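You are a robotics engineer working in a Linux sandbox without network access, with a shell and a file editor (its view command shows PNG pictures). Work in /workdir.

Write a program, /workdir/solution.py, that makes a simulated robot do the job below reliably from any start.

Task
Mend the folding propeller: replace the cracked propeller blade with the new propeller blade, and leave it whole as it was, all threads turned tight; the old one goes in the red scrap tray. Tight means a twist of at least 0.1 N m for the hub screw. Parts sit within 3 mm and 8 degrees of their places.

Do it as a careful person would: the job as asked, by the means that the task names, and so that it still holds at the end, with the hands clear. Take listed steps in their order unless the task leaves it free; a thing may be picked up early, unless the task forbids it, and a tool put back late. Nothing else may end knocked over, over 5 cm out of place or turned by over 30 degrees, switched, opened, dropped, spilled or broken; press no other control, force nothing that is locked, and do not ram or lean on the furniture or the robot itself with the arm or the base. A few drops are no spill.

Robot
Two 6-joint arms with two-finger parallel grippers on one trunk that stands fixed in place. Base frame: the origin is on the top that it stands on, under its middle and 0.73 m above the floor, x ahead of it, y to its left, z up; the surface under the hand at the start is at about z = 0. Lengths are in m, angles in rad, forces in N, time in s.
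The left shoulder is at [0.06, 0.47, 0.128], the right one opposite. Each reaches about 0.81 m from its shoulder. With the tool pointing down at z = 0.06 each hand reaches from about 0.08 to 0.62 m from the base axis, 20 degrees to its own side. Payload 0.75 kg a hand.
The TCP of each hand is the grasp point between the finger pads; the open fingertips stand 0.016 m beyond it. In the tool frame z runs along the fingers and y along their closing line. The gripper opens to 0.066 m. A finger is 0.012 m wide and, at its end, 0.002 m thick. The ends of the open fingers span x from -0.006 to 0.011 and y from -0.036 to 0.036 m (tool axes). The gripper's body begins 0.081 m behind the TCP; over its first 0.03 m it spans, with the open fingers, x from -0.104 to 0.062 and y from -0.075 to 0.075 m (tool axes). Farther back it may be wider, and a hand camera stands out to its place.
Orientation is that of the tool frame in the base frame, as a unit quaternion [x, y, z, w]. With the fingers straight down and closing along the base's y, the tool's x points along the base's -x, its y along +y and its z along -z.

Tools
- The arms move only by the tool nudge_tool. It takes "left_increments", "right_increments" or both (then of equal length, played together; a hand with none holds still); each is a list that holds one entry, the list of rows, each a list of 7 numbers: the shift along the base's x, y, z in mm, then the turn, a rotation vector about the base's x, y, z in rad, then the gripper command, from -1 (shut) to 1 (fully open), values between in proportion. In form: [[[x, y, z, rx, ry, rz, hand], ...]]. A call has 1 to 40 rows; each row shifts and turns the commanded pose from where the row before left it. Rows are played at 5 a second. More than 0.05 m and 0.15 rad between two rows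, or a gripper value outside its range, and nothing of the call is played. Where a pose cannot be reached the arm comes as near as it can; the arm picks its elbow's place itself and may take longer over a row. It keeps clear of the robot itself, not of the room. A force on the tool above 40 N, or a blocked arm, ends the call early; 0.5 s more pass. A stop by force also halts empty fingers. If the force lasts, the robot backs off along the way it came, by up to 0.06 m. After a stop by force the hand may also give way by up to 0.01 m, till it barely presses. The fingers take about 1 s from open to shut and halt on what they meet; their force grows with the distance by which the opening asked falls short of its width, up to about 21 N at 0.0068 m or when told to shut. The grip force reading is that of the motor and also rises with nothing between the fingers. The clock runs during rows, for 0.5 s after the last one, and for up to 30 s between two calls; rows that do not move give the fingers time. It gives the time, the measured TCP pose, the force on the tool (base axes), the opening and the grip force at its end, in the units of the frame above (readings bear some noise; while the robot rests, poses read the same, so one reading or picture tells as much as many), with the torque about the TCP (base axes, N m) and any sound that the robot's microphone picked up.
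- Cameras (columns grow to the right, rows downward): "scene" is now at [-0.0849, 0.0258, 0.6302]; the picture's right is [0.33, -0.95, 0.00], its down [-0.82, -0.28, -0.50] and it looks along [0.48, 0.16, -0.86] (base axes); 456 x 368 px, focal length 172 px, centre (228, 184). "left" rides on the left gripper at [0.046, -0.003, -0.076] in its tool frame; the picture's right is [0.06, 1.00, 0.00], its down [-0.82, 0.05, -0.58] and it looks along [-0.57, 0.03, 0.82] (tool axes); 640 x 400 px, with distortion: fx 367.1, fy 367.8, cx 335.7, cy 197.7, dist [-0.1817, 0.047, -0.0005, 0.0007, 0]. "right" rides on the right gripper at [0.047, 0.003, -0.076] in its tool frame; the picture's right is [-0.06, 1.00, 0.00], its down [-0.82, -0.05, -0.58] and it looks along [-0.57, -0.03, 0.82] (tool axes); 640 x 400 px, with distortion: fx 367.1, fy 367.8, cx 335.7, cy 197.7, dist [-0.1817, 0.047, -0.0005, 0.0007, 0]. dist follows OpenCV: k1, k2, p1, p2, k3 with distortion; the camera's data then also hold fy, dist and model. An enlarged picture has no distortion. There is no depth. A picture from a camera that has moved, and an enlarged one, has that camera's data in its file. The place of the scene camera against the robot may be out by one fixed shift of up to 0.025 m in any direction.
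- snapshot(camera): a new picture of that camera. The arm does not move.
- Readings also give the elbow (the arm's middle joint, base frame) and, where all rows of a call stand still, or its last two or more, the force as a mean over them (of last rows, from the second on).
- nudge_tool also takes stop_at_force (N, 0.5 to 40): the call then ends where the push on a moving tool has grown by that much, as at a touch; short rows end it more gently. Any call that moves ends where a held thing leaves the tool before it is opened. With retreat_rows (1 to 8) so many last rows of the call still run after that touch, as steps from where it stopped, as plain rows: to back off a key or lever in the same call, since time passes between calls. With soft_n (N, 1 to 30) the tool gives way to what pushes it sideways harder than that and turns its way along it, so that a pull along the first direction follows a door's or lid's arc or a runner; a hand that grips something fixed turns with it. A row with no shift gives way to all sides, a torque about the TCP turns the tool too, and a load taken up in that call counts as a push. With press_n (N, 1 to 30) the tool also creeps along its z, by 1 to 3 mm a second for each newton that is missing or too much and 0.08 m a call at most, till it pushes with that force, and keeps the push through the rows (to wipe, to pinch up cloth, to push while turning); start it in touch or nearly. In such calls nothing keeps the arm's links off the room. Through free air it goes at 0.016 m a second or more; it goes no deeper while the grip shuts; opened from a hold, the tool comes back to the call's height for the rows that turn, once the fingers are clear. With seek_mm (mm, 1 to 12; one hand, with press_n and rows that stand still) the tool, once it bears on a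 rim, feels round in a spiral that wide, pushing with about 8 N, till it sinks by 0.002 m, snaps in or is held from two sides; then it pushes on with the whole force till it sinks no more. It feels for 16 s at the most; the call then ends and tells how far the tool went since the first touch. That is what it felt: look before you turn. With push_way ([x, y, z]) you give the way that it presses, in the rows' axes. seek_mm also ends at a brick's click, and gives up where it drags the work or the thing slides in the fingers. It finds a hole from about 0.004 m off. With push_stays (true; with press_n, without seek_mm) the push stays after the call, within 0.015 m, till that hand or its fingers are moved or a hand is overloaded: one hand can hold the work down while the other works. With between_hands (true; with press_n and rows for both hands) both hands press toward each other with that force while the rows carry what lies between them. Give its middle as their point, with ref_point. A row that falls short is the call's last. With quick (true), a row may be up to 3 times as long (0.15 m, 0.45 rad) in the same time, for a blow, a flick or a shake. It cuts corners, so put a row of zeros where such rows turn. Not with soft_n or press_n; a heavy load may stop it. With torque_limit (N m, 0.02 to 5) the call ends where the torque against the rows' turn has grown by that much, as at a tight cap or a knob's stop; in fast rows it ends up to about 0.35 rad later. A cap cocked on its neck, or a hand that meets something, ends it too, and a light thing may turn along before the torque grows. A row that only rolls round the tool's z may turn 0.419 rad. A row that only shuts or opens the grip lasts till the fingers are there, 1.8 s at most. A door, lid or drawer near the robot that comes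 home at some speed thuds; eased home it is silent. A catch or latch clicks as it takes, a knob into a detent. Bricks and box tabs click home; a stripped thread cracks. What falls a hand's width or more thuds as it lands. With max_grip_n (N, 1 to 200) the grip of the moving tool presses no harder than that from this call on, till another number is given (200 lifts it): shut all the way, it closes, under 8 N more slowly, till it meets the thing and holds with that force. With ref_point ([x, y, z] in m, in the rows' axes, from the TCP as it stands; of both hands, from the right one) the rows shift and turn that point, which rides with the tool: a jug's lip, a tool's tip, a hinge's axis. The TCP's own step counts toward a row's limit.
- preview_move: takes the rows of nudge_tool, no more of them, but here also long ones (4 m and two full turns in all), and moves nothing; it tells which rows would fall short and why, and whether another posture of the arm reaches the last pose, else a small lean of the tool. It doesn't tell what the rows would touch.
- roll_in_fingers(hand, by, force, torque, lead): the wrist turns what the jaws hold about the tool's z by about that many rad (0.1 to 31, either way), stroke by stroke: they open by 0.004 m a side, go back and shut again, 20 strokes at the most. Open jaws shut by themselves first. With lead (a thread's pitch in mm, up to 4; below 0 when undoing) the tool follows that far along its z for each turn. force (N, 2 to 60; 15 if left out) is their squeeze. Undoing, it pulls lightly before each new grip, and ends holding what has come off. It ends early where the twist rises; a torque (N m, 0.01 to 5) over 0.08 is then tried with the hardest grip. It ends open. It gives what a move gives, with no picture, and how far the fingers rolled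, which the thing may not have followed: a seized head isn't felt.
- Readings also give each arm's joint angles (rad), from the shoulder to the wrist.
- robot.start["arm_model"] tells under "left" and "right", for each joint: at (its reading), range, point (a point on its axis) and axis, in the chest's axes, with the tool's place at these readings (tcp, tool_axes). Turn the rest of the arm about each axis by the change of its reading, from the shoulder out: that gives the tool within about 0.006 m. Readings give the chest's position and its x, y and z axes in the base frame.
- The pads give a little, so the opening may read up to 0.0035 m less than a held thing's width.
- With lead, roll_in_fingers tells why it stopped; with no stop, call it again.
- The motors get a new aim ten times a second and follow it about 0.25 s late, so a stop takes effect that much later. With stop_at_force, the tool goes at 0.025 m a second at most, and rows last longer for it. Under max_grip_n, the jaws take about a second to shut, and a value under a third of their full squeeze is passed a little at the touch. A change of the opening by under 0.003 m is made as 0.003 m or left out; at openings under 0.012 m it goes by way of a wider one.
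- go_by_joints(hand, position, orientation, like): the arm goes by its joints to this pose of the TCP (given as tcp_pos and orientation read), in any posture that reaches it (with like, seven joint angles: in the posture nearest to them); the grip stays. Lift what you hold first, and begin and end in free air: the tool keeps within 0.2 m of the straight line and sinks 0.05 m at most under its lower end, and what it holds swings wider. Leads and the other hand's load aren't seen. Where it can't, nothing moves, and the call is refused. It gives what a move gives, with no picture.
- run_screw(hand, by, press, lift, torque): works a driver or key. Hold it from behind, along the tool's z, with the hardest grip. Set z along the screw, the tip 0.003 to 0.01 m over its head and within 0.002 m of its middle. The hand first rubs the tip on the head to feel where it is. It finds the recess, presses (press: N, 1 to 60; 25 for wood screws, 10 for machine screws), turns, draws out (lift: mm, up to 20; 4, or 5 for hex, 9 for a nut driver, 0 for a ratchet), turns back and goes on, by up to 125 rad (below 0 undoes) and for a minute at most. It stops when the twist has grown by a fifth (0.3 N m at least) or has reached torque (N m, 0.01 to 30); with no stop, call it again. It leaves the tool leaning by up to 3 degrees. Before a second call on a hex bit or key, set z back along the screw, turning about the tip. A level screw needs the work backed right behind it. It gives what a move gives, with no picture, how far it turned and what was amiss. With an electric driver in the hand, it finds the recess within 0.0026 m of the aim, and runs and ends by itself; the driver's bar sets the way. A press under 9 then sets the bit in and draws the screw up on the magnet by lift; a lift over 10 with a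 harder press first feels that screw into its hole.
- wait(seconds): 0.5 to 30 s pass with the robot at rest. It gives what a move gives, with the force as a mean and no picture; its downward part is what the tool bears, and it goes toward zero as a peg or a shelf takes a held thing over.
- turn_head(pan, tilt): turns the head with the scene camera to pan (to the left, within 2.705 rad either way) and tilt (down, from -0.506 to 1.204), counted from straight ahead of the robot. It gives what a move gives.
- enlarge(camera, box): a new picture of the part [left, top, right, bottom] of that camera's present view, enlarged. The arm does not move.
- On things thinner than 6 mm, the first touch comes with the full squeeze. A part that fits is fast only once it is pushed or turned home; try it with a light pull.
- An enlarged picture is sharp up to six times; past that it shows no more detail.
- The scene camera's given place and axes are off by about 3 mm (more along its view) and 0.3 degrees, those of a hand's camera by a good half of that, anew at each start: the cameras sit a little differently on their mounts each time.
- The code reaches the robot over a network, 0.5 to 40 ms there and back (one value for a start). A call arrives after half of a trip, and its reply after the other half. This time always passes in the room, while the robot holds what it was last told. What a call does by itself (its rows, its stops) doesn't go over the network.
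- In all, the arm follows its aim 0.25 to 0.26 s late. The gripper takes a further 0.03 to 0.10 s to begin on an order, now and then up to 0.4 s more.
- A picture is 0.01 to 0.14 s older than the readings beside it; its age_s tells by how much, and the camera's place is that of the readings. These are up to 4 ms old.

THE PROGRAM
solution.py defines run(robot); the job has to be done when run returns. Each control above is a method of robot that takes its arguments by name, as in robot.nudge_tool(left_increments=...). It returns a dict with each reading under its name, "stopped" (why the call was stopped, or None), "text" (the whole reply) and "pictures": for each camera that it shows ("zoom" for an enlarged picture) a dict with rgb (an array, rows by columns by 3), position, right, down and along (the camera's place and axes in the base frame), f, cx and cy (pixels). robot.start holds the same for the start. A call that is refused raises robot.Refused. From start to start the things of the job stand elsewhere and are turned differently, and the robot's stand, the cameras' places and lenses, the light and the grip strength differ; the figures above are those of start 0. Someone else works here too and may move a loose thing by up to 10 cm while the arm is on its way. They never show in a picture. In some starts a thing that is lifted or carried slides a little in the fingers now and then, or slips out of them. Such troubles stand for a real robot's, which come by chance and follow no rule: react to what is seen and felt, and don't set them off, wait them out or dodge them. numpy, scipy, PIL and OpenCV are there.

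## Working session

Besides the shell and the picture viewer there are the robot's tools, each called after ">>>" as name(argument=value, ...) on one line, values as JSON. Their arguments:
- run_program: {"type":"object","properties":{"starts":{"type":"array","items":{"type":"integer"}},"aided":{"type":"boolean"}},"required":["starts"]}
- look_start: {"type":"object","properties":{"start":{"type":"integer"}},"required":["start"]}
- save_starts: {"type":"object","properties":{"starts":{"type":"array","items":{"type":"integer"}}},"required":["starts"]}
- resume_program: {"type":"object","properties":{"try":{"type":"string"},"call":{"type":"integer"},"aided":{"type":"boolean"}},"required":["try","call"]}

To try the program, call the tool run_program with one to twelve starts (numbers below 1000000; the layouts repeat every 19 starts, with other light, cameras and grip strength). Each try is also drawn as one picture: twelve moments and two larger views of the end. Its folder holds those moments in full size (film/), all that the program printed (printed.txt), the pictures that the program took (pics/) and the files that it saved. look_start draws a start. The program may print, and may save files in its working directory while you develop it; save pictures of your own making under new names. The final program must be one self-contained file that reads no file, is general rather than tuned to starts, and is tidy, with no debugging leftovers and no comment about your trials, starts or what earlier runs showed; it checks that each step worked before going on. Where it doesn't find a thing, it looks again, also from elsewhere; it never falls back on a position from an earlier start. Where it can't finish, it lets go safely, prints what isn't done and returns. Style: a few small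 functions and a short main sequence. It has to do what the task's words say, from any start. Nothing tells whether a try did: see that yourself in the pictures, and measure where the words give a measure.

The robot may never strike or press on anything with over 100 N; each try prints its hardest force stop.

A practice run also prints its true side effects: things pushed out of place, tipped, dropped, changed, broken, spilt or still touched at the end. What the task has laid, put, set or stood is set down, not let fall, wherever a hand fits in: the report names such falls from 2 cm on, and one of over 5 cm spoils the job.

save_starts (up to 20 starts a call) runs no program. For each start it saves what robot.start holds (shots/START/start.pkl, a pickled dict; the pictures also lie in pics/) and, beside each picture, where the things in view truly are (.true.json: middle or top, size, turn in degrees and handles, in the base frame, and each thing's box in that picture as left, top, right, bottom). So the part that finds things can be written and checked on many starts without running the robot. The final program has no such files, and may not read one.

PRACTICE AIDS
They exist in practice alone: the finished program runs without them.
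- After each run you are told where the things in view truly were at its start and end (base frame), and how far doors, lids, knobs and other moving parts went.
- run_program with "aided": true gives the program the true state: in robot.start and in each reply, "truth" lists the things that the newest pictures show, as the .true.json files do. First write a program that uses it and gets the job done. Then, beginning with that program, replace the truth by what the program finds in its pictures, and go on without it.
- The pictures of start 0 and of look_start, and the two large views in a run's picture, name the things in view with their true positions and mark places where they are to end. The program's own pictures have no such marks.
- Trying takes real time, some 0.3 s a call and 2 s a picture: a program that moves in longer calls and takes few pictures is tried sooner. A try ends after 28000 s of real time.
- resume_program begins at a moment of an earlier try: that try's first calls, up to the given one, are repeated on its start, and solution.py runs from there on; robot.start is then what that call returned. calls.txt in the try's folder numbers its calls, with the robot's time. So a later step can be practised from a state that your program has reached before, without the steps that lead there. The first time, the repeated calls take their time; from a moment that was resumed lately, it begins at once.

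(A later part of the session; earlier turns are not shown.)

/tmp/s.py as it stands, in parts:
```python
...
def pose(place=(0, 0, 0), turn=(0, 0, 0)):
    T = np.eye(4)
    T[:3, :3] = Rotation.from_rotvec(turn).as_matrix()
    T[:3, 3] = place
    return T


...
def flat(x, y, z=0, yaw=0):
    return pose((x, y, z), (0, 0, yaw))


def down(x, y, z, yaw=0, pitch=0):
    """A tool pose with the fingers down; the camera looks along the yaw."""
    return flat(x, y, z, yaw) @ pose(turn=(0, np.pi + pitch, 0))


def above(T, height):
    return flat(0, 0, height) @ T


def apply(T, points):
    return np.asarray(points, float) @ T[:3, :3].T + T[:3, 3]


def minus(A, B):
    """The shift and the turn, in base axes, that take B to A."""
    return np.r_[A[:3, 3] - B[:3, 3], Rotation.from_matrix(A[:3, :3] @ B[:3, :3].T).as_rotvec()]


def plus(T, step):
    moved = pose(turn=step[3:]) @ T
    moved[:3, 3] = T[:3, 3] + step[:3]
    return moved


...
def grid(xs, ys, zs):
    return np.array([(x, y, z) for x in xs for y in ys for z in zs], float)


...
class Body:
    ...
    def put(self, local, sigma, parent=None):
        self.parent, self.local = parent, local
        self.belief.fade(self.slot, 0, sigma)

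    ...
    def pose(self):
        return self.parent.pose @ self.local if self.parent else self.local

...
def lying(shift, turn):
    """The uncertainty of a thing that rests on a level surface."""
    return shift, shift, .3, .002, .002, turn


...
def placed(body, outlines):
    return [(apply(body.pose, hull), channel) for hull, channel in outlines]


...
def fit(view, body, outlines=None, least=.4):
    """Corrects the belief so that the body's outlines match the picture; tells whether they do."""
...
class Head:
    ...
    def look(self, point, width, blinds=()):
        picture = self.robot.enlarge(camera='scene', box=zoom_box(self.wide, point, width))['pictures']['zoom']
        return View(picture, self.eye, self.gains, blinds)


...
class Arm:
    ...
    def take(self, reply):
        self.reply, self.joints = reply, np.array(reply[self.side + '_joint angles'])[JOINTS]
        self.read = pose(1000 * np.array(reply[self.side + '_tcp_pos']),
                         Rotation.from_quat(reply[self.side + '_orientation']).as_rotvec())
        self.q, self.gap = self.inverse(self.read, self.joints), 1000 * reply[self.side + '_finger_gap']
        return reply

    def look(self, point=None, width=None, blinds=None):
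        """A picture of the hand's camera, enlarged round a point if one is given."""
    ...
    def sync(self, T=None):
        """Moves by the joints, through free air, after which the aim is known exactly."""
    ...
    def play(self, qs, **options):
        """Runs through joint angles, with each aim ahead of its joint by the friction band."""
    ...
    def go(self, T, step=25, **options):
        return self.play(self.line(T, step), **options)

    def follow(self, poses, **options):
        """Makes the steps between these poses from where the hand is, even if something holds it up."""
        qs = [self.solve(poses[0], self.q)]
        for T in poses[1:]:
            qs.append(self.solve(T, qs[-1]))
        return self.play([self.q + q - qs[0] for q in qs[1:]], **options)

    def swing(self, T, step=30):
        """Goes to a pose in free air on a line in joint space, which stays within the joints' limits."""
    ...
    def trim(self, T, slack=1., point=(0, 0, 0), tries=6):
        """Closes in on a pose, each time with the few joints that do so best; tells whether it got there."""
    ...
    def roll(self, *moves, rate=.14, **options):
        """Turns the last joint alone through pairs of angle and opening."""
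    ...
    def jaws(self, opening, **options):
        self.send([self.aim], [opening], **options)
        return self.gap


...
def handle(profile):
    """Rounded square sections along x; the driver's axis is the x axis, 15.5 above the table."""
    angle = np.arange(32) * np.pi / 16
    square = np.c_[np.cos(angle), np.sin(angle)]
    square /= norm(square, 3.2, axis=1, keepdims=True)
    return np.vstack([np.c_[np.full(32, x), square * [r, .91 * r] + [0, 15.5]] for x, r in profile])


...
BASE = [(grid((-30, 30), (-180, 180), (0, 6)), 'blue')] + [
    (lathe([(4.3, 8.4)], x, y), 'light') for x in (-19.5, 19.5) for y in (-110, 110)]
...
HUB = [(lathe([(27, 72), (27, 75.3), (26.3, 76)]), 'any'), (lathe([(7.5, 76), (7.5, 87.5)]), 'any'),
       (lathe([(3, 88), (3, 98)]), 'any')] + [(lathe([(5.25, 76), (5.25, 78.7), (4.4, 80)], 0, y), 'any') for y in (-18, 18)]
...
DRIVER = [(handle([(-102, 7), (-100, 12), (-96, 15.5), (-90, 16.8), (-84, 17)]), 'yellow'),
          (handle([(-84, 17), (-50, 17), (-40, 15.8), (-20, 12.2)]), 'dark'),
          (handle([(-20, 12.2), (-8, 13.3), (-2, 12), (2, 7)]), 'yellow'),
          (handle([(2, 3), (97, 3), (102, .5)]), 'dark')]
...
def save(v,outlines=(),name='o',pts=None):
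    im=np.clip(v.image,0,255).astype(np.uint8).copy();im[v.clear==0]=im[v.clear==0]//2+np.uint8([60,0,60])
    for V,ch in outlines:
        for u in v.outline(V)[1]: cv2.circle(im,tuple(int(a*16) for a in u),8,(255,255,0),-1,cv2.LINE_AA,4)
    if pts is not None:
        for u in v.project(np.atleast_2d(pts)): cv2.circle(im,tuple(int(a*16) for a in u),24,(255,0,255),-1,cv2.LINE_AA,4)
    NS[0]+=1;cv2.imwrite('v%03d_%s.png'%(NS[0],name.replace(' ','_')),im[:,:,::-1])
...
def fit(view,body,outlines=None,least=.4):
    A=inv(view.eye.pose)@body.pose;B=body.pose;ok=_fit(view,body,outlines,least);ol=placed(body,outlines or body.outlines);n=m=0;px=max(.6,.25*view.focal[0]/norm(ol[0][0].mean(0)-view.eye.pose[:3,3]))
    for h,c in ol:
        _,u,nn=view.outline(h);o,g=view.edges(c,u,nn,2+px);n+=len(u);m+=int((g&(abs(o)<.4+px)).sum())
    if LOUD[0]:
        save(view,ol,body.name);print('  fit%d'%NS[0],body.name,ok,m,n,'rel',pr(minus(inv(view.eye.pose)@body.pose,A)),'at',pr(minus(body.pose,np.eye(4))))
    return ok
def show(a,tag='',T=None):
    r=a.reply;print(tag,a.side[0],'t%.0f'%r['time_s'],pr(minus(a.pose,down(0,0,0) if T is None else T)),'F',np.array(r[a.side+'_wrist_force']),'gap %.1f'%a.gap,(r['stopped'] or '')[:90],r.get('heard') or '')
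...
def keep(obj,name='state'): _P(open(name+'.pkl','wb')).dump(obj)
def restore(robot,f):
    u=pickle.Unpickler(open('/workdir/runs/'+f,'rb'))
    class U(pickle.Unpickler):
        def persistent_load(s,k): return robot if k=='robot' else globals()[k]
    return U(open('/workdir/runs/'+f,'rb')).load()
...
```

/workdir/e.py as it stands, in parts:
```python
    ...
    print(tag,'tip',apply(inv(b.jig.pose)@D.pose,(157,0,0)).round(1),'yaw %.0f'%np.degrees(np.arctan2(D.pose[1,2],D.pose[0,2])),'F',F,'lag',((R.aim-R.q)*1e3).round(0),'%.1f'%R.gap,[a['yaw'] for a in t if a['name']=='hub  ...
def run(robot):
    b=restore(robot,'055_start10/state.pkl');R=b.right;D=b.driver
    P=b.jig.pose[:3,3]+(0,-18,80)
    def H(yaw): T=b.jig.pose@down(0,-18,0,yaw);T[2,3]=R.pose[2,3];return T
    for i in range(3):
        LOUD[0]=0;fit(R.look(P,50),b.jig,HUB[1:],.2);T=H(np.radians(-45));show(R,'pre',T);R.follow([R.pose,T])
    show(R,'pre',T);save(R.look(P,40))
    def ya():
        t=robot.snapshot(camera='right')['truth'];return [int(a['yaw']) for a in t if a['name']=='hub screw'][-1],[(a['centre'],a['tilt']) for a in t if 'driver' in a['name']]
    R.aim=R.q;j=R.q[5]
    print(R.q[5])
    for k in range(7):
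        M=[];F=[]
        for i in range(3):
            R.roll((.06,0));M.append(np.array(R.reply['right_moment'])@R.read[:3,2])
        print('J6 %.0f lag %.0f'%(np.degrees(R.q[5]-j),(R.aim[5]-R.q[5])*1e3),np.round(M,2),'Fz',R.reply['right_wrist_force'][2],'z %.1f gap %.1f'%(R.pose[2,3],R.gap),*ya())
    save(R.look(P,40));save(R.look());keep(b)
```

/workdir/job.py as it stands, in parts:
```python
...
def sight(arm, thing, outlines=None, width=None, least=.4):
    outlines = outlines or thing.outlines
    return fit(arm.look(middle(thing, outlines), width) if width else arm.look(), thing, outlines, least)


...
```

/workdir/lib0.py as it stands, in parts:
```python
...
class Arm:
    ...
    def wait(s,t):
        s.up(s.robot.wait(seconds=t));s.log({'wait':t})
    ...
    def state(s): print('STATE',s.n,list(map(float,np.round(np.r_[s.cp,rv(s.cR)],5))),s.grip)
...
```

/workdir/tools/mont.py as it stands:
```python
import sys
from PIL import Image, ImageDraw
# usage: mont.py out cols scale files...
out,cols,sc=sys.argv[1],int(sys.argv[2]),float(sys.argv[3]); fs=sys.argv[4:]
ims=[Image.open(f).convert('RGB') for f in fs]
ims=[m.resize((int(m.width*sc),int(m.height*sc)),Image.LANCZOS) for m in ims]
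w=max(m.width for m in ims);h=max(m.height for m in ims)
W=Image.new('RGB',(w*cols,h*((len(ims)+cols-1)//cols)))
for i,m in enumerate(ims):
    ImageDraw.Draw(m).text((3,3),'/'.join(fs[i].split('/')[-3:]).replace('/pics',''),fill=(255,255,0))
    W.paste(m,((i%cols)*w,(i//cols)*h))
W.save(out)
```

>>> resume_program(try="055_start10", call=200, aided=true)

```text
start 10: the program ran to its end; ended at 172 s after 37 calls; force stops 0; side effects: pr driver is still touched; picture: runs/056_start10/film.png
truly, at the start (base frame, m): propeller blade middle [0.305, -0.004, 0.067], turned 90.0 degrees; propeller blade middle [0.228, 0.184, 0.005], turned 71.0 degrees; hub plate middle [0.305, -0.1, 0.08], turned -90.0 degrees; spinner cap middle [0.305, -0.1, 0.094], turned -90.0 degrees; cracked propeller blade middle [0.305, -0.196, 0.067], turned -90.0 degrees; scrap top [0.42, 0.12, 0.004], turned -90.0 degrees; red scrap tray middle [0.42, 0.12, 0.011], turned -90.0 degrees; screw block middle [0.4, -0.156, 0.004], turned -108.0 degrees; cross screwdriver middle [0.143, -0.237, 0.015], turned 109.0 degrees; propeller leaflet middle [0.583, -0.066, 0.133], turned -89.0 degrees; camera lens middle [0.41, 0.355, 0.015], turned -90.0 degrees; lens cap middle [0.225, 0.355, 0.006], turned -90.0 degrees; gimbal yoke middle [0.57, -0.43, 0.033], turned -92.0 degrees
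truly, at the end (base frame, m): propeller blade middle [0.305, -0.004, 0.067], turned 90.0 degrees; propeller blade middle [0.228, 0.184, 0.005], turned 71.0 degrees; hub plate middle [0.305, -0.1, 0.08], turned -90.0 degrees; hub screw middle [0.305, -0.082, 0.073], turned -90.0 degrees; hub screw middle [0.305, -0.118, 0.073], turned -100.0 degrees; spinner cap middle [0.293, -0.369, 0.018], turned -89.0 degrees; cracked propeller blade middle [0.305, -0.196, 0.067], turned -90.0 degrees; scrap top [0.42, 0.12, 0.004], turned -90.0 degrees; cross screwdriver middle [0.299, -0.124, 0.179], turned -49.0 degrees; lens cap middle [0.225, 0.355, 0.006], turned -90.0 degrees; camera lens middle [0.41, 0.355, 0.015], turned -90.0 degrees; large silver thumb nut middle [0.225, 0.43, 0.007], turned -90.0 degrees; screw block middle [0.4, -0.156, 0.004], turned -108.0 degrees; survey camera middle [0.41, 0.465, 0.022], turned -90.0 degrees; pan motor middle [0.225, 0.505, 0.01], turned -90.0 degrees; propeller leaflet middle [0.583, -0.066, 0.133], turned -89.0 degrees
pre r t153 [-8.4  9.   0.   4.1 -2.5  5.6] F [-11.   -9.9  11.2] gap 32.0  
pre r t154 [13.4 -7.2  0.   0.  -1.3 -0.8] F [-5.6 -9.   9.9] gap 31.9  
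pre r t155 [ 6.7 -3.6  0.  -0.3 -0.6 -1. ] F [-0.5 -6.  10.8] gap 31.5  
pre r t156 [-1.3  0.8 -0.2 -0.   0.   0.1] F [10.  11.3 16.1] gap 30.9  
1.7756394165654374
J6 10 lag 12 [ 0.01 -0.02 -0.02] Fz 9.4 z 235.6 gap 30.8 -90 [([0.307, -0.122, 0.18], 87)]
J6 20 lag 11 [-0.02 -0.04  0.  ] Fz 16.4 z 235.4 gap 30.7 -90 [([0.305, -0.123, 0.18], 87)]
J6 30 lag 9 [-0.05 -0.02 -0.06] Fz 16.5 z 235.4 gap 30.7 -90 [([0.304, -0.124, 0.18], 87)]
J6 41 lag 7 [-0.03 -0.04 -0.05] Fz 11.9 z 235.5 gap 30.7 -90 [([0.303, -0.124, 0.18], 88)]
J6 51 lag 15 [ 0.01  0.04 -0.04] Fz 14.7 z 234.4 gap 30.6 -89 [([0.302, -0.125, 0.179], 89)]
J6 61 lag 22 [-0.08 -0.09 -0.13] Fz 16.8 z 234.4 gap 30.6 -90 [([0.301, -0.125, 0.179], 89)]
J6 70 lag 41 [-0.13 -0.25 -0.23] Fz 14.6 z 234.3 gap 30.6 -99 [([0.299, -0.124, 0.179], 89)]
```

```bash
cd /workdir/runs/056_start10 && python3 ../../tools/mont.py /tmp/m.png 3 .7 v00*.png; tail -1 calls.txt
```

```text
237 171.9 s snapshot
```

View /tmp/m.png

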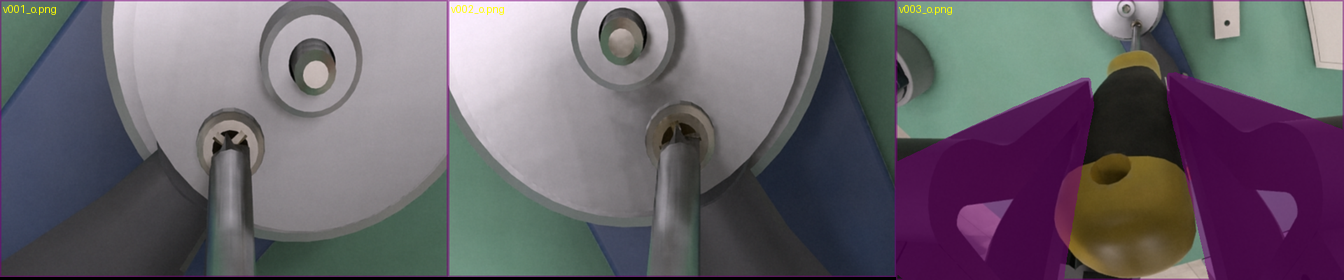

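```bash
cd /workdir && python3 - <<'E'
s=open('e.py').read()
s=s[:s.index('def run')]+'''def run(robot):
    b=restore(robot,'056_start10/state.pkl');R=b.right
    def ya(): return [int(a['yaw']) for a in robot.snapshot(camera='right')['truth'] if a['name']=='hub screw'][-1]
    for d,n in((-.035,26),(.035,26)):
        o=[]
        for i in range(n):
            R.roll((d,0));o.append('%d:%.0f/%.0f'%(ya(),(R.aim[5]-R.q[5])*1e3,-100*np.array(R.reply['right_moment'])@R.read[:3,2]))
        print(' '.join(o),R.reply['right_wrist_force'],R.pose[2,3])
'''
open('e.py','w').write(s)
E
./mk
```

```text
(no output)
```

>>> resume_program(try="056_start10", call=237, aided=true)

```text
start 10: the program ran to its end; ended at 214 s after 104 calls; force stops 0; side effects: pr driver is still touched; picture: runs/057_start10/film.png
truly, at the start (base frame, m): propeller blade middle [0.305, -0.004, 0.067], turned 90.0 degrees; propeller blade middle [0.228, 0.184, 0.005], turned 71.0 degrees; hub plate middle [0.305, -0.1, 0.08], turned -90.0 degrees; spinner cap middle [0.305, -0.1, 0.094], turned -90.0 degrees; cracked propeller blade middle [0.305, -0.196, 0.067], turned -90.0 degrees; scrap top [0.42, 0.12, 0.004], turned -90.0 degrees; red scrap tray middle [0.42, 0.12, 0.011], turned -90.0 degrees; screw block middle [0.4, -0.156, 0.004], turned -108.0 degrees; cross screwdriver middle [0.143, -0.237, 0.015], turned 109.0 degrees; propeller leaflet middle [0.583, -0.066, 0.133], turned -89.0 degrees; camera lens middle [0.41, 0.355, 0.015], turned -90.0 degrees; lens cap middle [0.225, 0.355, 0.006], turned -90.0 degrees; gimbal yoke middle [0.57, -0.43, 0.033], turned -92.0 degrees
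truly, at the end (base frame, m): propeller blade middle [0.305, -0.004, 0.067], turned 90.0 degrees; propeller blade middle [0.228, 0.184, 0.005], turned 71.0 degrees; hub plate middle [0.305, -0.1, 0.08], turned -90.0 degrees; hub screw middle [0.305, -0.082, 0.073], turned -90.0 degrees; hub screw middle [0.305, -0.118, 0.073], turned -100.0 degrees; spinner cap middle [0.293, -0.369, 0.018], turned -89.0 degrees; cracked propeller blade middle [0.305, -0.196, 0.067], turned -90.0 degrees; scrap top [0.42, 0.12, 0.004], turned -90.0 degrees; cross screwdriver middle [0.299, -0.124, 0.179], turned -41.0 degrees; lens cap middle [0.225, 0.355, 0.006], turned -90.0 degrees; camera lens middle [0.41, 0.355, 0.015], turned -90.0 degrees; large silver thumb nut middle [0.225, 0.43, 0.007], turned -90.0 degrees; screw block middle [0.4, -0.156, 0.004], turned -108.0 degrees; survey camera middle [0.41, 0.465, 0.022], turned -90.0 degrees; pan motor middle [0.225, 0.505, 0.01], turned -90.0 degrees; propeller leaflet middle [0.583, -0.066, 0.133], turned -89.0 degrees
-100:7/-0 -100:-5/-9 -100:-7/-5 -100:-8/-4 -100:-4/-8 -100:-5/-14 -99:-9/-11 -98:-15/-21 -96:-19/-22 -94:-17/-16 -92:-6/-16 -90:-7/-14 -88:-7/-11 -86:-11/-7 -84:-5/-7 -82:-7/-1 -80:-8/-3 -77:-5/-3 -75:-1/-7 -73:-1/-4 -71:-4/-3 -69:-5/-4 -67:-0/-6 -65:-1/-7 -63:2/-3 -61:-3/-7 [3.5, -0.3, 9.2] 234.00484295763158
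-62:10/1 -64:9/6 -66:13/1 -68:13/1 -69:13/2 -72:12/6 -74:13/-1 -75:15/-0 -77:15/-0 -79:14/5 -81:15/5 -82:16/6 -83:18/4 -83:15/7 -84:16/7 -85:16/8 -85:15/6 -86:18/9 -88:14/7 -89:23/14 -91:23/12 -93:26/12 -94:34/17 -96:30/18 -98:36/26 -100:38/29 [8.6, 7.4, 15.9] 233.8688308159007
```

```bash
cd /workdir; cp e.py e_drv.py; cat > e.py <<'E'
def run(robot):
    b=restore(robot,'053_start10/state.pkl');R=b.right;J=b.jig
    R.jaws(18);G=down(0,-19.5,91,np.pi/2+.5)
    def ya(): return [int(a['yaw']) for a in robot.snapshot(camera='right')['truth'] if a['name']=='hub screw'][-1]
    def stroke(tag,d,n):
        R.jaws(0);o=[];g=R.gap
        for i in range(n):
            R.roll((d,0));o.append('%d:%.0f/%.0f'%(ya(),(R.aim[5]-R.q[5])*1e3,-100*np.array(R.reply['right_moment'])@R.read[:3,2]))
        print(tag,'gap %.1f z %.1f Fz %.1f'%(g,R.pose[2,3],R.reply['right_wrist_force'][2]),' '.join(o));R.jaws(18)
    R.go(J.pose@above(G,2));R.go(J.pose@above(G,-3),3)
    stroke('deep',.08,12)
    R.go(above(R.pose,8));R.go(J.pose@down(0,-19.5,92.5,np.pi/2-.3),3);R.trim(J.pose@down(0,-19.5,92.3,np.pi/2-.3),.8)
    stroke('shallow undo',-.04,12)
    R.roll((.3,18));stroke('shallow undo',-.04,12)
    stroke('shallow tight',.04,12)
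    keep(b)
E
./mk
```

```text
(no output)
```

>>> resume_program(try="053_start10", call=144, aided=true)

```text
start 10: the program crashed; ended at 157 s after 85 calls; force stops 0; side effects: none; picture: runs/058_start10/film.png
truly, at the start (base frame, m): propeller blade middle [0.305, -0.004, 0.067], turned 90.0 degrees; propeller blade middle [0.228, 0.184, 0.005], turned 71.0 degrees; hub plate middle [0.305, -0.1, 0.08], turned -90.0 degrees; spinner cap middle [0.305, -0.1, 0.094], turned -90.0 degrees; cracked propeller blade middle [0.305, -0.196, 0.067], turned -90.0 degrees; scrap top [0.42, 0.12, 0.004], turned -90.0 degrees; red scrap tray middle [0.42, 0.12, 0.011], turned -90.0 degrees; screw block middle [0.4, -0.156, 0.004], turned -108.0 degrees; cross screwdriver middle [0.143, -0.237, 0.015], turned 109.0 degrees; propeller leaflet middle [0.583, -0.066, 0.133], turned -89.0 degrees; camera lens middle [0.41, 0.355, 0.015], turned -90.0 degrees; lens cap middle [0.225, 0.355, 0.006], turned -90.0 degrees; gimbal yoke middle [0.57, -0.43, 0.033], turned -92.0 degrees
truly, at the end (base frame, m): propeller blade middle [0.305, -0.004, 0.067], turned 90.0 degrees; propeller blade middle [0.228, 0.184, 0.005], turned 71.0 degrees; hub plate middle [0.305, -0.1, 0.08], turned -90.0 degrees; spinner cap middle [0.293, -0.369, 0.018], turned -89.0 degrees; cracked propeller blade middle [0.305, -0.196, 0.067], turned -90.0 degrees; scrap top [0.42, 0.12, 0.004], turned -90.0 degrees; screw block middle [0.4, -0.156, 0.004], turned -108.0 degrees; cross screwdriver middle [0.14, -0.233, 0.015], turned 99.0 degrees; lens cap middle [0.225, 0.355, 0.006], turned -90.0 degrees; camera lens middle [0.41, 0.355, 0.015], turned -90.0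 degrees; large silver thumb nut middle [0.225, 0.43, 0.007], turned -90.0 degrees; survey camera middle [0.41, 0.465, 0.022], turned -90.0 degrees; propeller leaflet middle [0.583, -0.066, 0.133], turned -89.0 degrees; pan motor middle [0.225, 0.505, 0.01], turned -90.0 degrees; red scrap tray middle [0.42, 0.12, 0.011], turned -90.0 degrees; gimbal mounting plate middle [0.31, 0.63, 0.024], turned -90.0 degrees
deep gap 9.5 z 91.3 Fz 9.5 -94:11/6 -98:14/5 -103:11/5 -107:11/10 -111:12/6 -116:14/9 -120:14/10 -124:16/11 -127:17/14 -130:20/7 -134:18/9 -137:20/11
shallow undo gap 9.2 z 93.5 Fz -0.2 -137:-20/-19 -136:-27/-23 -136:-24/-23 -136:-11/-10 -136:-17/-14 -136:-13/-6 -136:-13/-13 -136:-5/-3 -136:-11/-8 -136:-12/-12 -136:-10/-5 -135:-7/-9
  !! right t154.6 stopped in row 1 (right hand): the held thing left the tool; the commanded pose is now the measured one 
Traceback (most recent call last):
  File "solution.py", line 745, in run
    R.roll((.3,18));stroke('shallow undo',-.04,12)
                    ~~~~~~^^^^^^^^^^^^^^^^^^^^^^^^
  File "solution.py", line 739, in stroke
    R.roll((d,0));o.append('%d:%.0f/%.0f'%(ya(),(R.aim[5]-R.q[5])*1e3,-100*np.array(R.reply['right_moment'])@R.read[:3,2]))
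                                           ~~^^
  File "solution.py", line 735, in ya
    def ya(): return [int(a['yaw']) for a in robot.snapshot(camera='right')['truth'] if a['name']=='hub screw'][-1]
                     ~~~~~~~~~~~~~~~~~~~~~~~~~~~~~~~~~~~~~~~~~~~~~~~~~~~~~~~~~~~~~~~~~~~~~~~~~~~~~~~~~~~~~~~~~~^^^^
IndexError: list index out of range
```

```bash
cd /workdir; cat > drv.py <<'E'
UP=pose(turn=(0,np.pi/2,0))@pose((-157,0,0))
COLLAR=[(handle([(-20, 12.2), (-8, 13.3), (-2, 12), (2, 7)])+(55,0,-15.5),'yellow')]
STRIP=[(np.vstack([grid([110],(-3,3),(-.1,.1)),grid([153.5],(-2.75,2.75),(-.1,.1))]),'dark')]
def syaw(robot,y,last=[0]):
    for a in robot.snapshot(camera='right')['truth']:
        if a['name']=='hub screw' and abs(a['centre'][1]*1e3-y)<12: last[0]=int(a['yaw'])
    return last[0]
def drv_pick(robot,b):
    R=b.right;D=b.driver;D.outlines=DRIVER;R.opening=66
    R.go(above(R.pose,60));R.swing(D.pose@down(-75,0,110));D.put(D.pose,lying(4,.05));sight(R,D,least=.2)
    G=down(-55,0,17.5,0,-.5)@pose((0,0,-9))
    R.go(D.pose@G@pose((0,0,-40)));sight(R,D,least=.2);R.go(D.pose@G,8);R.trim(D.pose@G,2,tries=2)
    R.jaws(44);R.jaws(0);show(R,'shut',D.pose@G);D.put(inv(down(0,0,0,0,-.5)@pose((0,0,-11))),(2,.7,2,0,.05,.09),R);R.go(above(R.pose,120))
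def drv_set(robot,b,y,yaw=-60):
    R=b.right;D=b.driver
    S=lambda z,x=0:b.jig.pose@flat(x,y,z,np.radians(yaw))@UP@inv(D.local)
    P=lambda:apply(D.pose,(157,0,0))
    R.swing(S(130));R.go(S(105,-8));sight(R,b.jig,HUB+BASE,least=.2)
    fit(R.look(apply(D.pose,(130,0,0)),200),D,COLLAR+STRIP,.15);R.go(S(95,-10))
    for w in (70,25): v=R.look(P(),w);fit(v,D,STRIP,.2);fit(v,b.jig,HUB[1:],.2)
    R.go(S(86));tip=apply(D.local,(157,0,0));LOUD[0]=0
    for z in (84,81,79,77.5,76):
        R.trim(S(z),.7,tip,tries=4 if z>80 else 1);v=R.look(P(),25);fit(v,b.jig,HUB[1:],.2)
    save(v,placed(D,STRIP),pts=P())
    H=lambda p:b.jig.pose@down(0,y,78+157,np.radians(yaw),p)@pose((0,0,-11))
    k=dict(press_n=6,push_way=[0,0,-1])
    R.play([R.q]*3,**k);R.follow([H(p) for p in np.linspace(1.07,0,25)],**k)
    Q=b.jig.pose[:3,3]+(0,y,80)
    for i in range(4):
        fit(R.look(Q,50),b.jig,HUB[1:],.2);T=H(0);T[2,3]=R.pose[2,3];R.follow([R.pose,plus(R.pose,.6*minus(T,R.pose))])
    show(R,'pre',T);save(R.look(Q,40));R.aim=R.q
def drv_log(robot,b,y,d,n):
    R=b.right;o=[]
    for i in range(n):
        R.roll((d,0));o.append('%d:%.0f'%(syaw(robot,b.jig.pose[1,3]+y),-100*np.array(R.reply['right_moment'])@R.read[:3,2]))
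    print(' '.join(o),R.reply['right_wrist_force'],R.gap)
E
cat drv.py > e.py; cat >> e.py <<'E'
def run(robot):
    b=restore(robot,'053_start10/state.pkl');R=b.right;J=b.jig
    R.jaws(18);G=down(0,-19.5,91,np.pi/2+.5)
    R.go(J.pose@above(G,2));R.go(J.pose@above(G,-3),3);R.jaws(0);R.roll((.96,0),rate=.08);R.jaws(18);print(syaw(robot,-118))
    drv_pick(robot,b);drv_set(robot,b,-18);keep(b)
    drv_log(robot,b,-18,-.07,40)
E
./mk
```

```text
(no output)
```

>>> resume_program(try="053_start10", call=144, aided=true)

```text
start 10: the program crashed; ended at 138 s after 17 calls; force stops 0; side effects: pr driver is still touched; picture: runs/059_start10/film.png
truly, at the start (base frame, m): propeller blade middle [0.305, -0.004, 0.067], turned 90.0 degrees; propeller blade middle [0.228, 0.184, 0.005], turned 71.0 degrees; hub plate middle [0.305, -0.1, 0.08], turned -90.0 degrees; spinner cap middle [0.305, -0.1, 0.094], turned -90.0 degrees; cracked propeller blade middle [0.305, -0.196, 0.067], turned -90.0 degrees; scrap top [0.42, 0.12, 0.004], turned -90.0 degrees; red scrap tray middle [0.42, 0.12, 0.011], turned -90.0 degrees; screw block middle [0.4, -0.156, 0.004], turned -108.0 degrees; cross screwdriver middle [0.143, -0.237, 0.015], turned 109.0 degrees; propeller leaflet middle [0.583, -0.066, 0.133], turned -89.0 degrees; camera lens middle [0.41, 0.355, 0.015], turned -90.0 degrees; lens cap middle [0.225, 0.355, 0.006], turned -90.0 degrees; gimbal yoke middle [0.57, -0.43, 0.033], turned -92.0 degrees
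truly, at the end (base frame, m): propeller blade middle [0.305, -0.004, 0.067], turned 90.0 degrees; propeller blade middle [0.228, 0.184, 0.005], turned 71.0 degrees; hub plate middle [0.305, -0.1, 0.08], turned -90.0 degrees; hub screw middle [0.305, -0.082, 0.073], turned -90.0 degrees; hub screw middle [0.305, -0.118, 0.073], turned -137.0 degrees; spinner cap middle [0.293, -0.369, 0.018], turned -89.0 degrees; cracked propeller blade middle [0.305, -0.196, 0.067], turned -90.0 degrees; scrap top [0.42, 0.12, 0.004], turned -90.0 degrees; cross screwdriver middle [0.295, -0.095, 0.205], turned -148.0 degrees; lens cap middle [0.225, 0.355, 0.006], turned -90.0 degrees; camera lens middle [0.41, 0.355, 0.015], turned -90.0 degrees; large silver thumb nut middle [0.225, 0.43, 0.007], turned -90.0 degrees; survey camera middle [0.41, 0.465, 0.022], turned -90.0 degrees; pan motor middle [0.225, 0.505, 0.01], turned -90.0 degrees; screw block middle [0.4, -0.156, 0.004], turned -108.0 degrees; red scrap tray middle [0.42, 0.12, 0.011], turned -90.0 degrees
-137
  fit1 screwdriver True 95 190 rel [ 2.7 -1.8  1.2  0.3 -1.3  2.1] at [ 148.  -231.9   -0.5    0.    -0.    98.5]
  fit2 screwdriver True 104 227 rel [-2.1  1.   1.  -0.   0.1 -0.2] at [ 149.  -230.8   -0.5    0.    -0.    98.6]
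shut r t130 [ -1.8 -11.4  15.4  -0.1   0.5  -0.2] F [-1.8  0.2  5. ] gap 31.1  
Traceback (most recent call last):
  File "solution.py", line 772, in run
    drv_pick(robot,b);drv_set(robot,b,-18);keep(b)
                      ~~~~~~~^^^^^^^^^^^^^
  File "solution.py", line 749, in drv_set
    R.swing(S(130));R.go(S(105,-8));sight(R,b.jig,HUB+BASE,least=.2)
    ~~~~~~~^^^^^^^^
  File "solution.py", line 547, in swing
    raise Failure(f'the {self.side} arm was held up on its way: {stop}')
<run_path>.Failure: the right arm was held up on its way: None
```

```bash
cd /workdir && python3 - <<'E'
s=open('drv.py').read()
s=s.replace("down(-55,0,17.5,0,-.5)","down(-55,0,17.5,0,-.3)").replace("down(0,0,0,0,-.5)","down(0,0,0,0,-.3)").replace("np.linspace(1.07,0,25)","np.linspace(1.27,0,29)")
s=s.replace("R.go(D.pose@G@pose((0,0,-40)));sight","R.go(D.pose@G@pose((0,0,-35)));show(R,'pre',D.pose@G);sight").replace("R.swing(S(130));","R.sync(S(150));R.go(S(130));")
open('drv.py','w').write(s)
e=open('e.py').read();open('e.py','w').write(s+e[e.index('def run'):])
E
./mk
```

```text
(no output)
```

>>> resume_program(try="053_start10", call=144, aided=true)

```text
start 10: the program ran to its end; ended at 192 s after 133 calls; force stops 0; side effects: none; picture: runs/060_start10/film.png
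truly, at the start (base frame, m): propeller blade middle [0.305, -0.004, 0.067], turned 90.0 degrees; propeller blade middle [0.228, 0.184, 0.005], turned 71.0 degrees; hub plate middle [0.305, -0.1, 0.08], turned -90.0 degrees; spinner cap middle [0.305, -0.1, 0.094], turned -90.0 degrees; cracked propeller blade middle [0.305, -0.196, 0.067], turned -90.0 degrees; scrap top [0.42, 0.12, 0.004], turned -90.0 degrees; red scrap tray middle [0.42, 0.12, 0.011], turned -90.0 degrees; screw block middle [0.4, -0.156, 0.004], turned -108.0 degrees; cross screwdriver middle [0.143, -0.237, 0.015], turned 109.0 degrees; propeller leaflet middle [0.583, -0.066, 0.133], turned -89.0 degrees; camera lens middle [0.41, 0.355, 0.015], turned -90.0 degrees; lens cap middle [0.225, 0.355, 0.006], turned -90.0 degrees; gimbal yoke middle [0.57, -0.43, 0.033], turned -92.0 degrees
truly, at the end (base frame, m): propeller blade middle [0.305, -0.004, 0.067], turned 90.0 degrees; propeller blade middle [0.228, 0.184, 0.005], turned 71.0 degrees; hub plate middle [0.305, -0.1, 0.08], turned -90.0 degrees; hub screw middle [0.305, -0.118, 0.073], turned -137.0 degrees; spinner cap middle [0.293, -0.369, 0.018], turned -89.0 degrees; cracked propeller blade middle [0.305, -0.196, 0.067], turned -90.0 degrees; scrap top [0.42, 0.12, 0.004], turned -90.0 degrees; screw block middle [0.4, -0.156, 0.004], turned -108.0 degrees; lens cap middle [0.225, 0.355, 0.006], turned -90.0 degrees; camera lens middle [0.41, 0.355, 0.015], turned -90.0 degrees; large silver thumb nut middle [0.225, 0.43, 0.007], turned -90.0 degrees; cross screwdriver middle [0.142, -0.235, 0.015], turned 97.0 degrees; survey camera middle [0.41, 0.465, 0.022], turned -90.0 degrees; pan motor middle [0.225, 0.505, 0.01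], turned -90.0 degrees; propeller leaflet middle [0.583, -0.066, 0.133], turned -89.0 degrees; red scrap tray middle [0.42, 0.12, 0.011], turned -90.0 degrees
-137
  fit1 screwdriver True 93 190 rel [ 2.6 -1.7  1.1  0.3 -1.3  2.1] at [ 148.  -231.9   -0.5    0.    -0.    98.5]
pre r t127 [  0.8 -12.4  32.6  -0.6   0.1   0.1] F [0.9 1.1 6.2] gap 65.7  
  fit2 screwdriver True 107 239 rel [-1.2 -0.7  0.8  0.1  0.1 -0.1] at [ 149.1 -231.    -0.5    0.    -0.    98.6]
shut r t131 [-0.7 -0.4 -2.1  0.5 -0.   0.2] F [0.8 3.6 0.9] gap 32.0  
  !! right t133.1 stopped in row 5 (right hand): the held thing left the tool; the commanded pose is now the measured one 
  fit3 jig True 15 30 rel [-0.5  4.2 -0.1 -0.4 -0.1  0.2] at [ 313.1 -101.9    0.3   -0.1   -0.     0. ]
  fit4 screwdriver True 14 31 rel [-0.   0.3 -0.1 -1.5 -3.2  2.5] at [ 304.6 -118.8  259.9   43.3   82.2  -50.5]
  fit5 screwdriver False 3 82 rel [ 0. -0.  0.  0. -0. -0.] at [ 302.6 -119.2  252.5   46.6   80.6  -46.7]
  fit6 jig True 36 41 rel [ 4.7 -3.8 -1.7  0.3  0.7 -0.4] at [ 313.3 -101.5    0.3   -0.1   -0.1    0. ]
  fit7 screwdriver False 0 84 rel [ 0. -0.  0.  0. -0. -0.] at [ 302.  -120.4  249.    45.9   80.7  -47.3]
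  fit8 jig True 36 41 rel [ 0.2 -0.3 -0.2  0.   0.  -0. ] at [ 313.4 -101.5    0.3   -0.1   -0.1    0. ]
pre r t160 [ 0.8  0.9 -0.1 -0.2 -0.1 -0.1] F [10.3 13.3  2.2] gap 0.0  
-137:-3 -137:-1 -137:-1 -137:-2 -137:-0 -137:-0 -137:3 -137:-0 -137:-3 -137:-3 -137:-2 -137:-1 -137:-1 -137:-4 -137:1 -137:-2 -137:-4 -137:3 -137:2 -137:2 -137:2 -137:-2 -137:-4 -137:-3 -137:-2 -137:1 -137:-1 -137:-5 -137:-0 -137:2 -137:-3 -137:-6 -137:-3 -137:-2 -137:-0 -137:-5 -137:0 -137:-0 -137:-4 -137:-1 [-6.3, -10.3, -4.4] 0.0
```

```bash
cd /workdir && python3 - <<'E'
s=open('drv.py').read()
s=s.replace("down(-55,0,17.5,0,-.3)@pose((0,0,-9))","down(-50,0,17.5,0,-.3)@pose((0,0,-7))").replace("pose((0,0,-11))","pose((0,0,-8))").replace("(2,.7,2,0,.05,.09),R);R.go(above(R.pose,120))","(2,.7,2,0,.05,.09),R);D.local=D.local@pose((-5,0,0));R.go(above(R.pose,30),6);R.go(above(R.pose,90));assert R.gap>20").replace("78+157,","78+152,")
open('drv.py','w').write(s)
e=open('e.py').read();open('e.py','w').write(s+e[e.index('def run'):])
E
./mk
```

```text
(no output)
```

>>> resume_program(try="053_start10", call=144, aided=true)

```text
start 10: the program ran to its end; ended at 194 s after 135 calls; force stops 0; side effects: pr driver is still touched; picture: runs/061_start10/film.png
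truly, at the start (base frame, m): propeller blade middle [0.305, -0.004, 0.067], turned 90.0 degrees; propeller blade middle [0.228, 0.184, 0.005], turned 71.0 degrees; hub plate middle [0.305, -0.1, 0.08], turned -90.0 degrees; spinner cap middle [0.305, -0.1, 0.094], turned -90.0 degrees; cracked propeller blade middle [0.305, -0.196, 0.067], turned -90.0 degrees; scrap top [0.42, 0.12, 0.004], turned -90.0 degrees; red scrap tray middle [0.42, 0.12, 0.011], turned -90.0 degrees; screw block middle [0.4, -0.156, 0.004], turned -108.0 degrees; cross screwdriver middle [0.143, -0.237, 0.015], turned 109.0 degrees; propeller leaflet middle [0.583, -0.066, 0.133], turned -89.0 degrees; camera lens middle [0.41, 0.355, 0.015], turned -90.0 degrees; lens cap middle [0.225, 0.355, 0.006], turned -90.0 degrees; gimbal yoke middle [0.57, -0.43, 0.033], turned -92.0 degrees
truly, at the end (base frame, m): propeller blade middle [0.305, -0.004, 0.067], turned 90.0 degrees; propeller blade middle [0.228, 0.184, 0.005], turned 71.0 degrees; hub plate middle [0.305, -0.1, 0.08], turned -90.0 degrees; hub screw middle [0.305, -0.118, 0.073], turned 6.0 degrees; spinner cap middle [0.293, -0.369, 0.018], turned -89.0 degrees; cracked propeller blade middle [0.305, -0.196, 0.067], turned -90.0 degrees; scrap top [0.42, 0.12, 0.004], turned -90.0 degrees; cross screwdriver middle [0.303, -0.115, 0.18], turned 77.0 degrees; lens cap middle [0.225, 0.355, 0.006], turned -90.0 degrees; camera lens middle [0.41, 0.355, 0.015], turned -90.0 degrees; large silver thumb nut middle [0.225, 0.43, 0.007], turned -90.0 degrees; screw block middle [0.4, -0.156, 0.004], turned -108.0 degrees; survey camera middle [0.41, 0.465, 0.022], turned -90.0 degrees; pan motor middle [0.225, 0.505, 0.01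], turned -90.0 degrees; propeller leaflet middle [0.583, -0.066, 0.133], turned -89.0 degrees; red scrap tray middle [0.42, 0.12, 0.011], turned -90.0 degrees
-137
  fit1 screwdriver True 95 190 rel [ 2.7 -1.8  1.2  0.3 -1.3  2.1] at [ 148.  -231.9   -0.5    0.    -0.    98.5]
pre r t127 [ -0.4 -12.1  32.7  -0.4  -0.1  -0.2] F [0.8 1.2 6.2] gap 65.7  
  fit2 screwdriver True 108 217 rel [-1.4 -0.7  1.2  0.1  0.1 -0.1] at [ 149.3 -230.3   -0.5    0.    -0.    98.6]
shut r t132 [ 1.7 -0.1  1.7  1.  -0.4 -0.4] F [3.2 4.2 0. ] gap 32.0  
  fit3 jig True 115 179 rel [ 3.6 -1.4 -1.8  0.1  0.4 -0.4] at [ 313.8 -101.5    0.3   -0.1   -0.1    0.1]
  fit4 screwdriver True 50 108 rel [ 0.2 -0.9  0.7  3.4  0.4 -0.5] at [ 303.  -118.2  256.    48.3   83.6  -46.1]
  fit5 screwdriver True 46 79 rel [ 0.  -0.1 -0.1 -0.1 -0.   0. ] at [ 304.7 -118.6  252.7   47.    81.   -46.6]
  fit6 jig True 170 234 rel [ 0.7  0.8 -0.1 -0.1  0.1  0.1] at [ 313.7 -101.6    0.3   -0.1   -0.1    0.1]
  fit7 screwdriver True 44 82 rel [ 0. -0. -0. -0. -0.  0.] at [ 304.2 -118.6  253.2   46.9   81.   -46.5]
  fit8 jig True 176 237 rel [-0.1 -0.1  0.   0.  -0.  -0. ] at [ 313.7 -101.6    0.3   -0.1   -0.1    0.1]
pre r t162 [ 7.3 -3.3 -0.2 -0.3 -0.3 -0.6] F [ 6.   3.5 13.6] gap 31.6  
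-137:-16 -137:-16 -137:-43 -136:-37 -136:-50 -135:-57 -131:-58 -127:-54 -122:-45 -118:-42 -114:-38 -109:-39 -105:-28 -101:-23 -96:-18 -92:-16 -88:-10 -83:-6 -79:-6 -75:-6 -71:-2 -67:-2 -63:-4 -59:-2 -55:-0 -51:-6 -46:-8 -43:1 -39:-5 -35:0 -30:-4 -26:-4 -22:-7 -19:-5 -14:-2 -10:2 -6:-4 -2:-6 2:-3 6:-4 [-4.0, -6.6, 7.5] 29.9
```

```bash
cd /workdir; cat drv.py > e.py; cat >> e.py <<'E'
def run(robot):
    b=restore(robot,'053_start10/state.pkl');R=b.right;J=b.jig
    R.jaws(18);G=down(0,-19.5,91,np.pi/2+.5)
    for dz in (0,-1,-2,-3,-6,-10):
        R.go(J.pose@above(G,2));R.go(J.pose@above(G,dz),3);o=[]
        for k in range(4):
            R.jaws(0);g=R.gap;R.roll((.96,0));m=-np.array(R.reply['right_moment'])@R.read[:3,2];R.roll((0,18),(0,18),(-.96,18));o.append('%d(%.2f %.1f)'%(syaw(robot,-118),m,g))
        print(dz,'z %.1f'%R.pose[2,3],R.reply['right_wrist_force'],*o)
        R.go(above(R.pose,12));R.take(robot.wait(seconds=1));print('  up',syaw(robot,-118),[(a['centre'],a['foot_top_z']) for a in robot.snapshot(camera='right')['truth'] if 'plate' in a['name'] and 'hub' in a['name']])
    keep(b)
E
./mk
```

```text
(no output)
```

>>> resume_program(try="053_start10", call=144, aided=true)

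```text
start 10: the program ran to its end; ended at 275 s after 133 calls; force stops 0; side effects: none; picture: runs/062_start10/film.png
truly, at the start (base frame, m): propeller blade middle [0.305, -0.004, 0.067], turned 90.0 degrees; propeller blade middle [0.228, 0.184, 0.005], turned 71.0 degrees; hub plate middle [0.305, -0.1, 0.08], turned -90.0 degrees; spinner cap middle [0.305, -0.1, 0.094], turned -90.0 degrees; cracked propeller blade middle [0.305, -0.196, 0.067], turned -90.0 degrees; scrap top [0.42, 0.12, 0.004], turned -90.0 degrees; red scrap tray middle [0.42, 0.12, 0.011], turned -90.0 degrees; screw block middle [0.4, -0.156, 0.004], turned -108.0 degrees; cross screwdriver middle [0.143, -0.237, 0.015], turned 109.0 degrees; propeller leaflet middle [0.583, -0.066, 0.133], turned -89.0 degrees; camera lens middle [0.41, 0.355, 0.015], turned -90.0 degrees; lens cap middle [0.225, 0.355, 0.006], turned -90.0 degrees; gimbal yoke middle [0.57, -0.43, 0.033], turned -92.0 degrees
truly, at the end (base frame, m): propeller blade middle [0.305, -0.004, 0.067], turned 90.0 degrees; propeller blade middle [0.228, 0.184, 0.005], turned 71.0 degrees; hub plate middle [0.305, -0.1, 0.08], turned -90.0 degrees; hub screw middle [0.305, -0.082, 0.073], turned -88.0 degrees; hub screw middle [0.305, -0.118, 0.073], turned 151.0 degrees; spinner cap middle [0.293, -0.369, 0.018], turned -89.0 degrees; cracked propeller blade middle [0.305, -0.196, 0.067], turned -90.0 degrees; scrap top [0.42, 0.12, 0.004], turned -90.0 degrees; screw block middle [0.4, -0.156, 0.004], turned -108.0 degrees; cross screwdriver middle [0.14, -0.233, 0.015], turned 99.0 degrees; lens cap middle [0.225, 0.355, 0.006], turned -90.0 degrees; camera lens middle [0.41,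 0.355, 0.015], turned -90.0 degrees; large silver thumb nut middle [0.225, 0.43, 0.007], turned -90.0 degrees; survey camera middle [0.41, 0.465, 0.022], turned -90.0 degrees; propeller leaflet middle [0.583, -0.066, 0.133], turned -89.0 degrees; red scrap tray middle [0.42, 0.12, 0.011], turned -90.0 degrees
0 z 91.6 [-1.6, -1.6, 0.1] -106(0.12 9.1) -106(0.13 9.4) -151(0.13 9.7) -151(0.14 9.6)
  up -151 [([0.305, -0.1, 0.08], [0.072, 0.088])]
-1 z 91.4 [-3.0, -1.5, 3.7] -173(0.19 9.6) -173(0.24 9.1) -179(0.21 9.4) -179(0.16 9.2)
  up -179 [([0.305, -0.1, 0.08], [0.072, 0.088])]
-2 z 91.2 [1.7, 3.8, 8.9] 174(0.19 9.4) 174(0.05 9.2) 170(0.11 9.5) 167(0.10 9.5)
  up 167 [([0.305, -0.1, 0.08], [0.072, 0.088])]
-3 z 91.2 [0.7, 0.8, 4.9] 163(0.12 9.7) 162(0.07 9.7) 162(0.07 9.7) 162(0.15 9.7)
  up 162 [([0.305, -0.1, 0.08], [0.072, 0.088])]
-6 z 91.0 [3.8, 4.7, 11.4] 159(0.06 9.7) 156(0.09 9.7) 152(0.12 9.5) 152(0.11 9.4)
  up 152 [([0.305, -0.1, 0.08], [0.072, 0.088])]
-10 z 91.3 [-0.7, 2.0, 14.1] 151(0.19 9.5) 151(0.12 9.2) 151(0.10 9.2) 151(0.21 9.2)
  up 151 [([0.305, -0.1, 0.08], [0.072, 0.088])]
```

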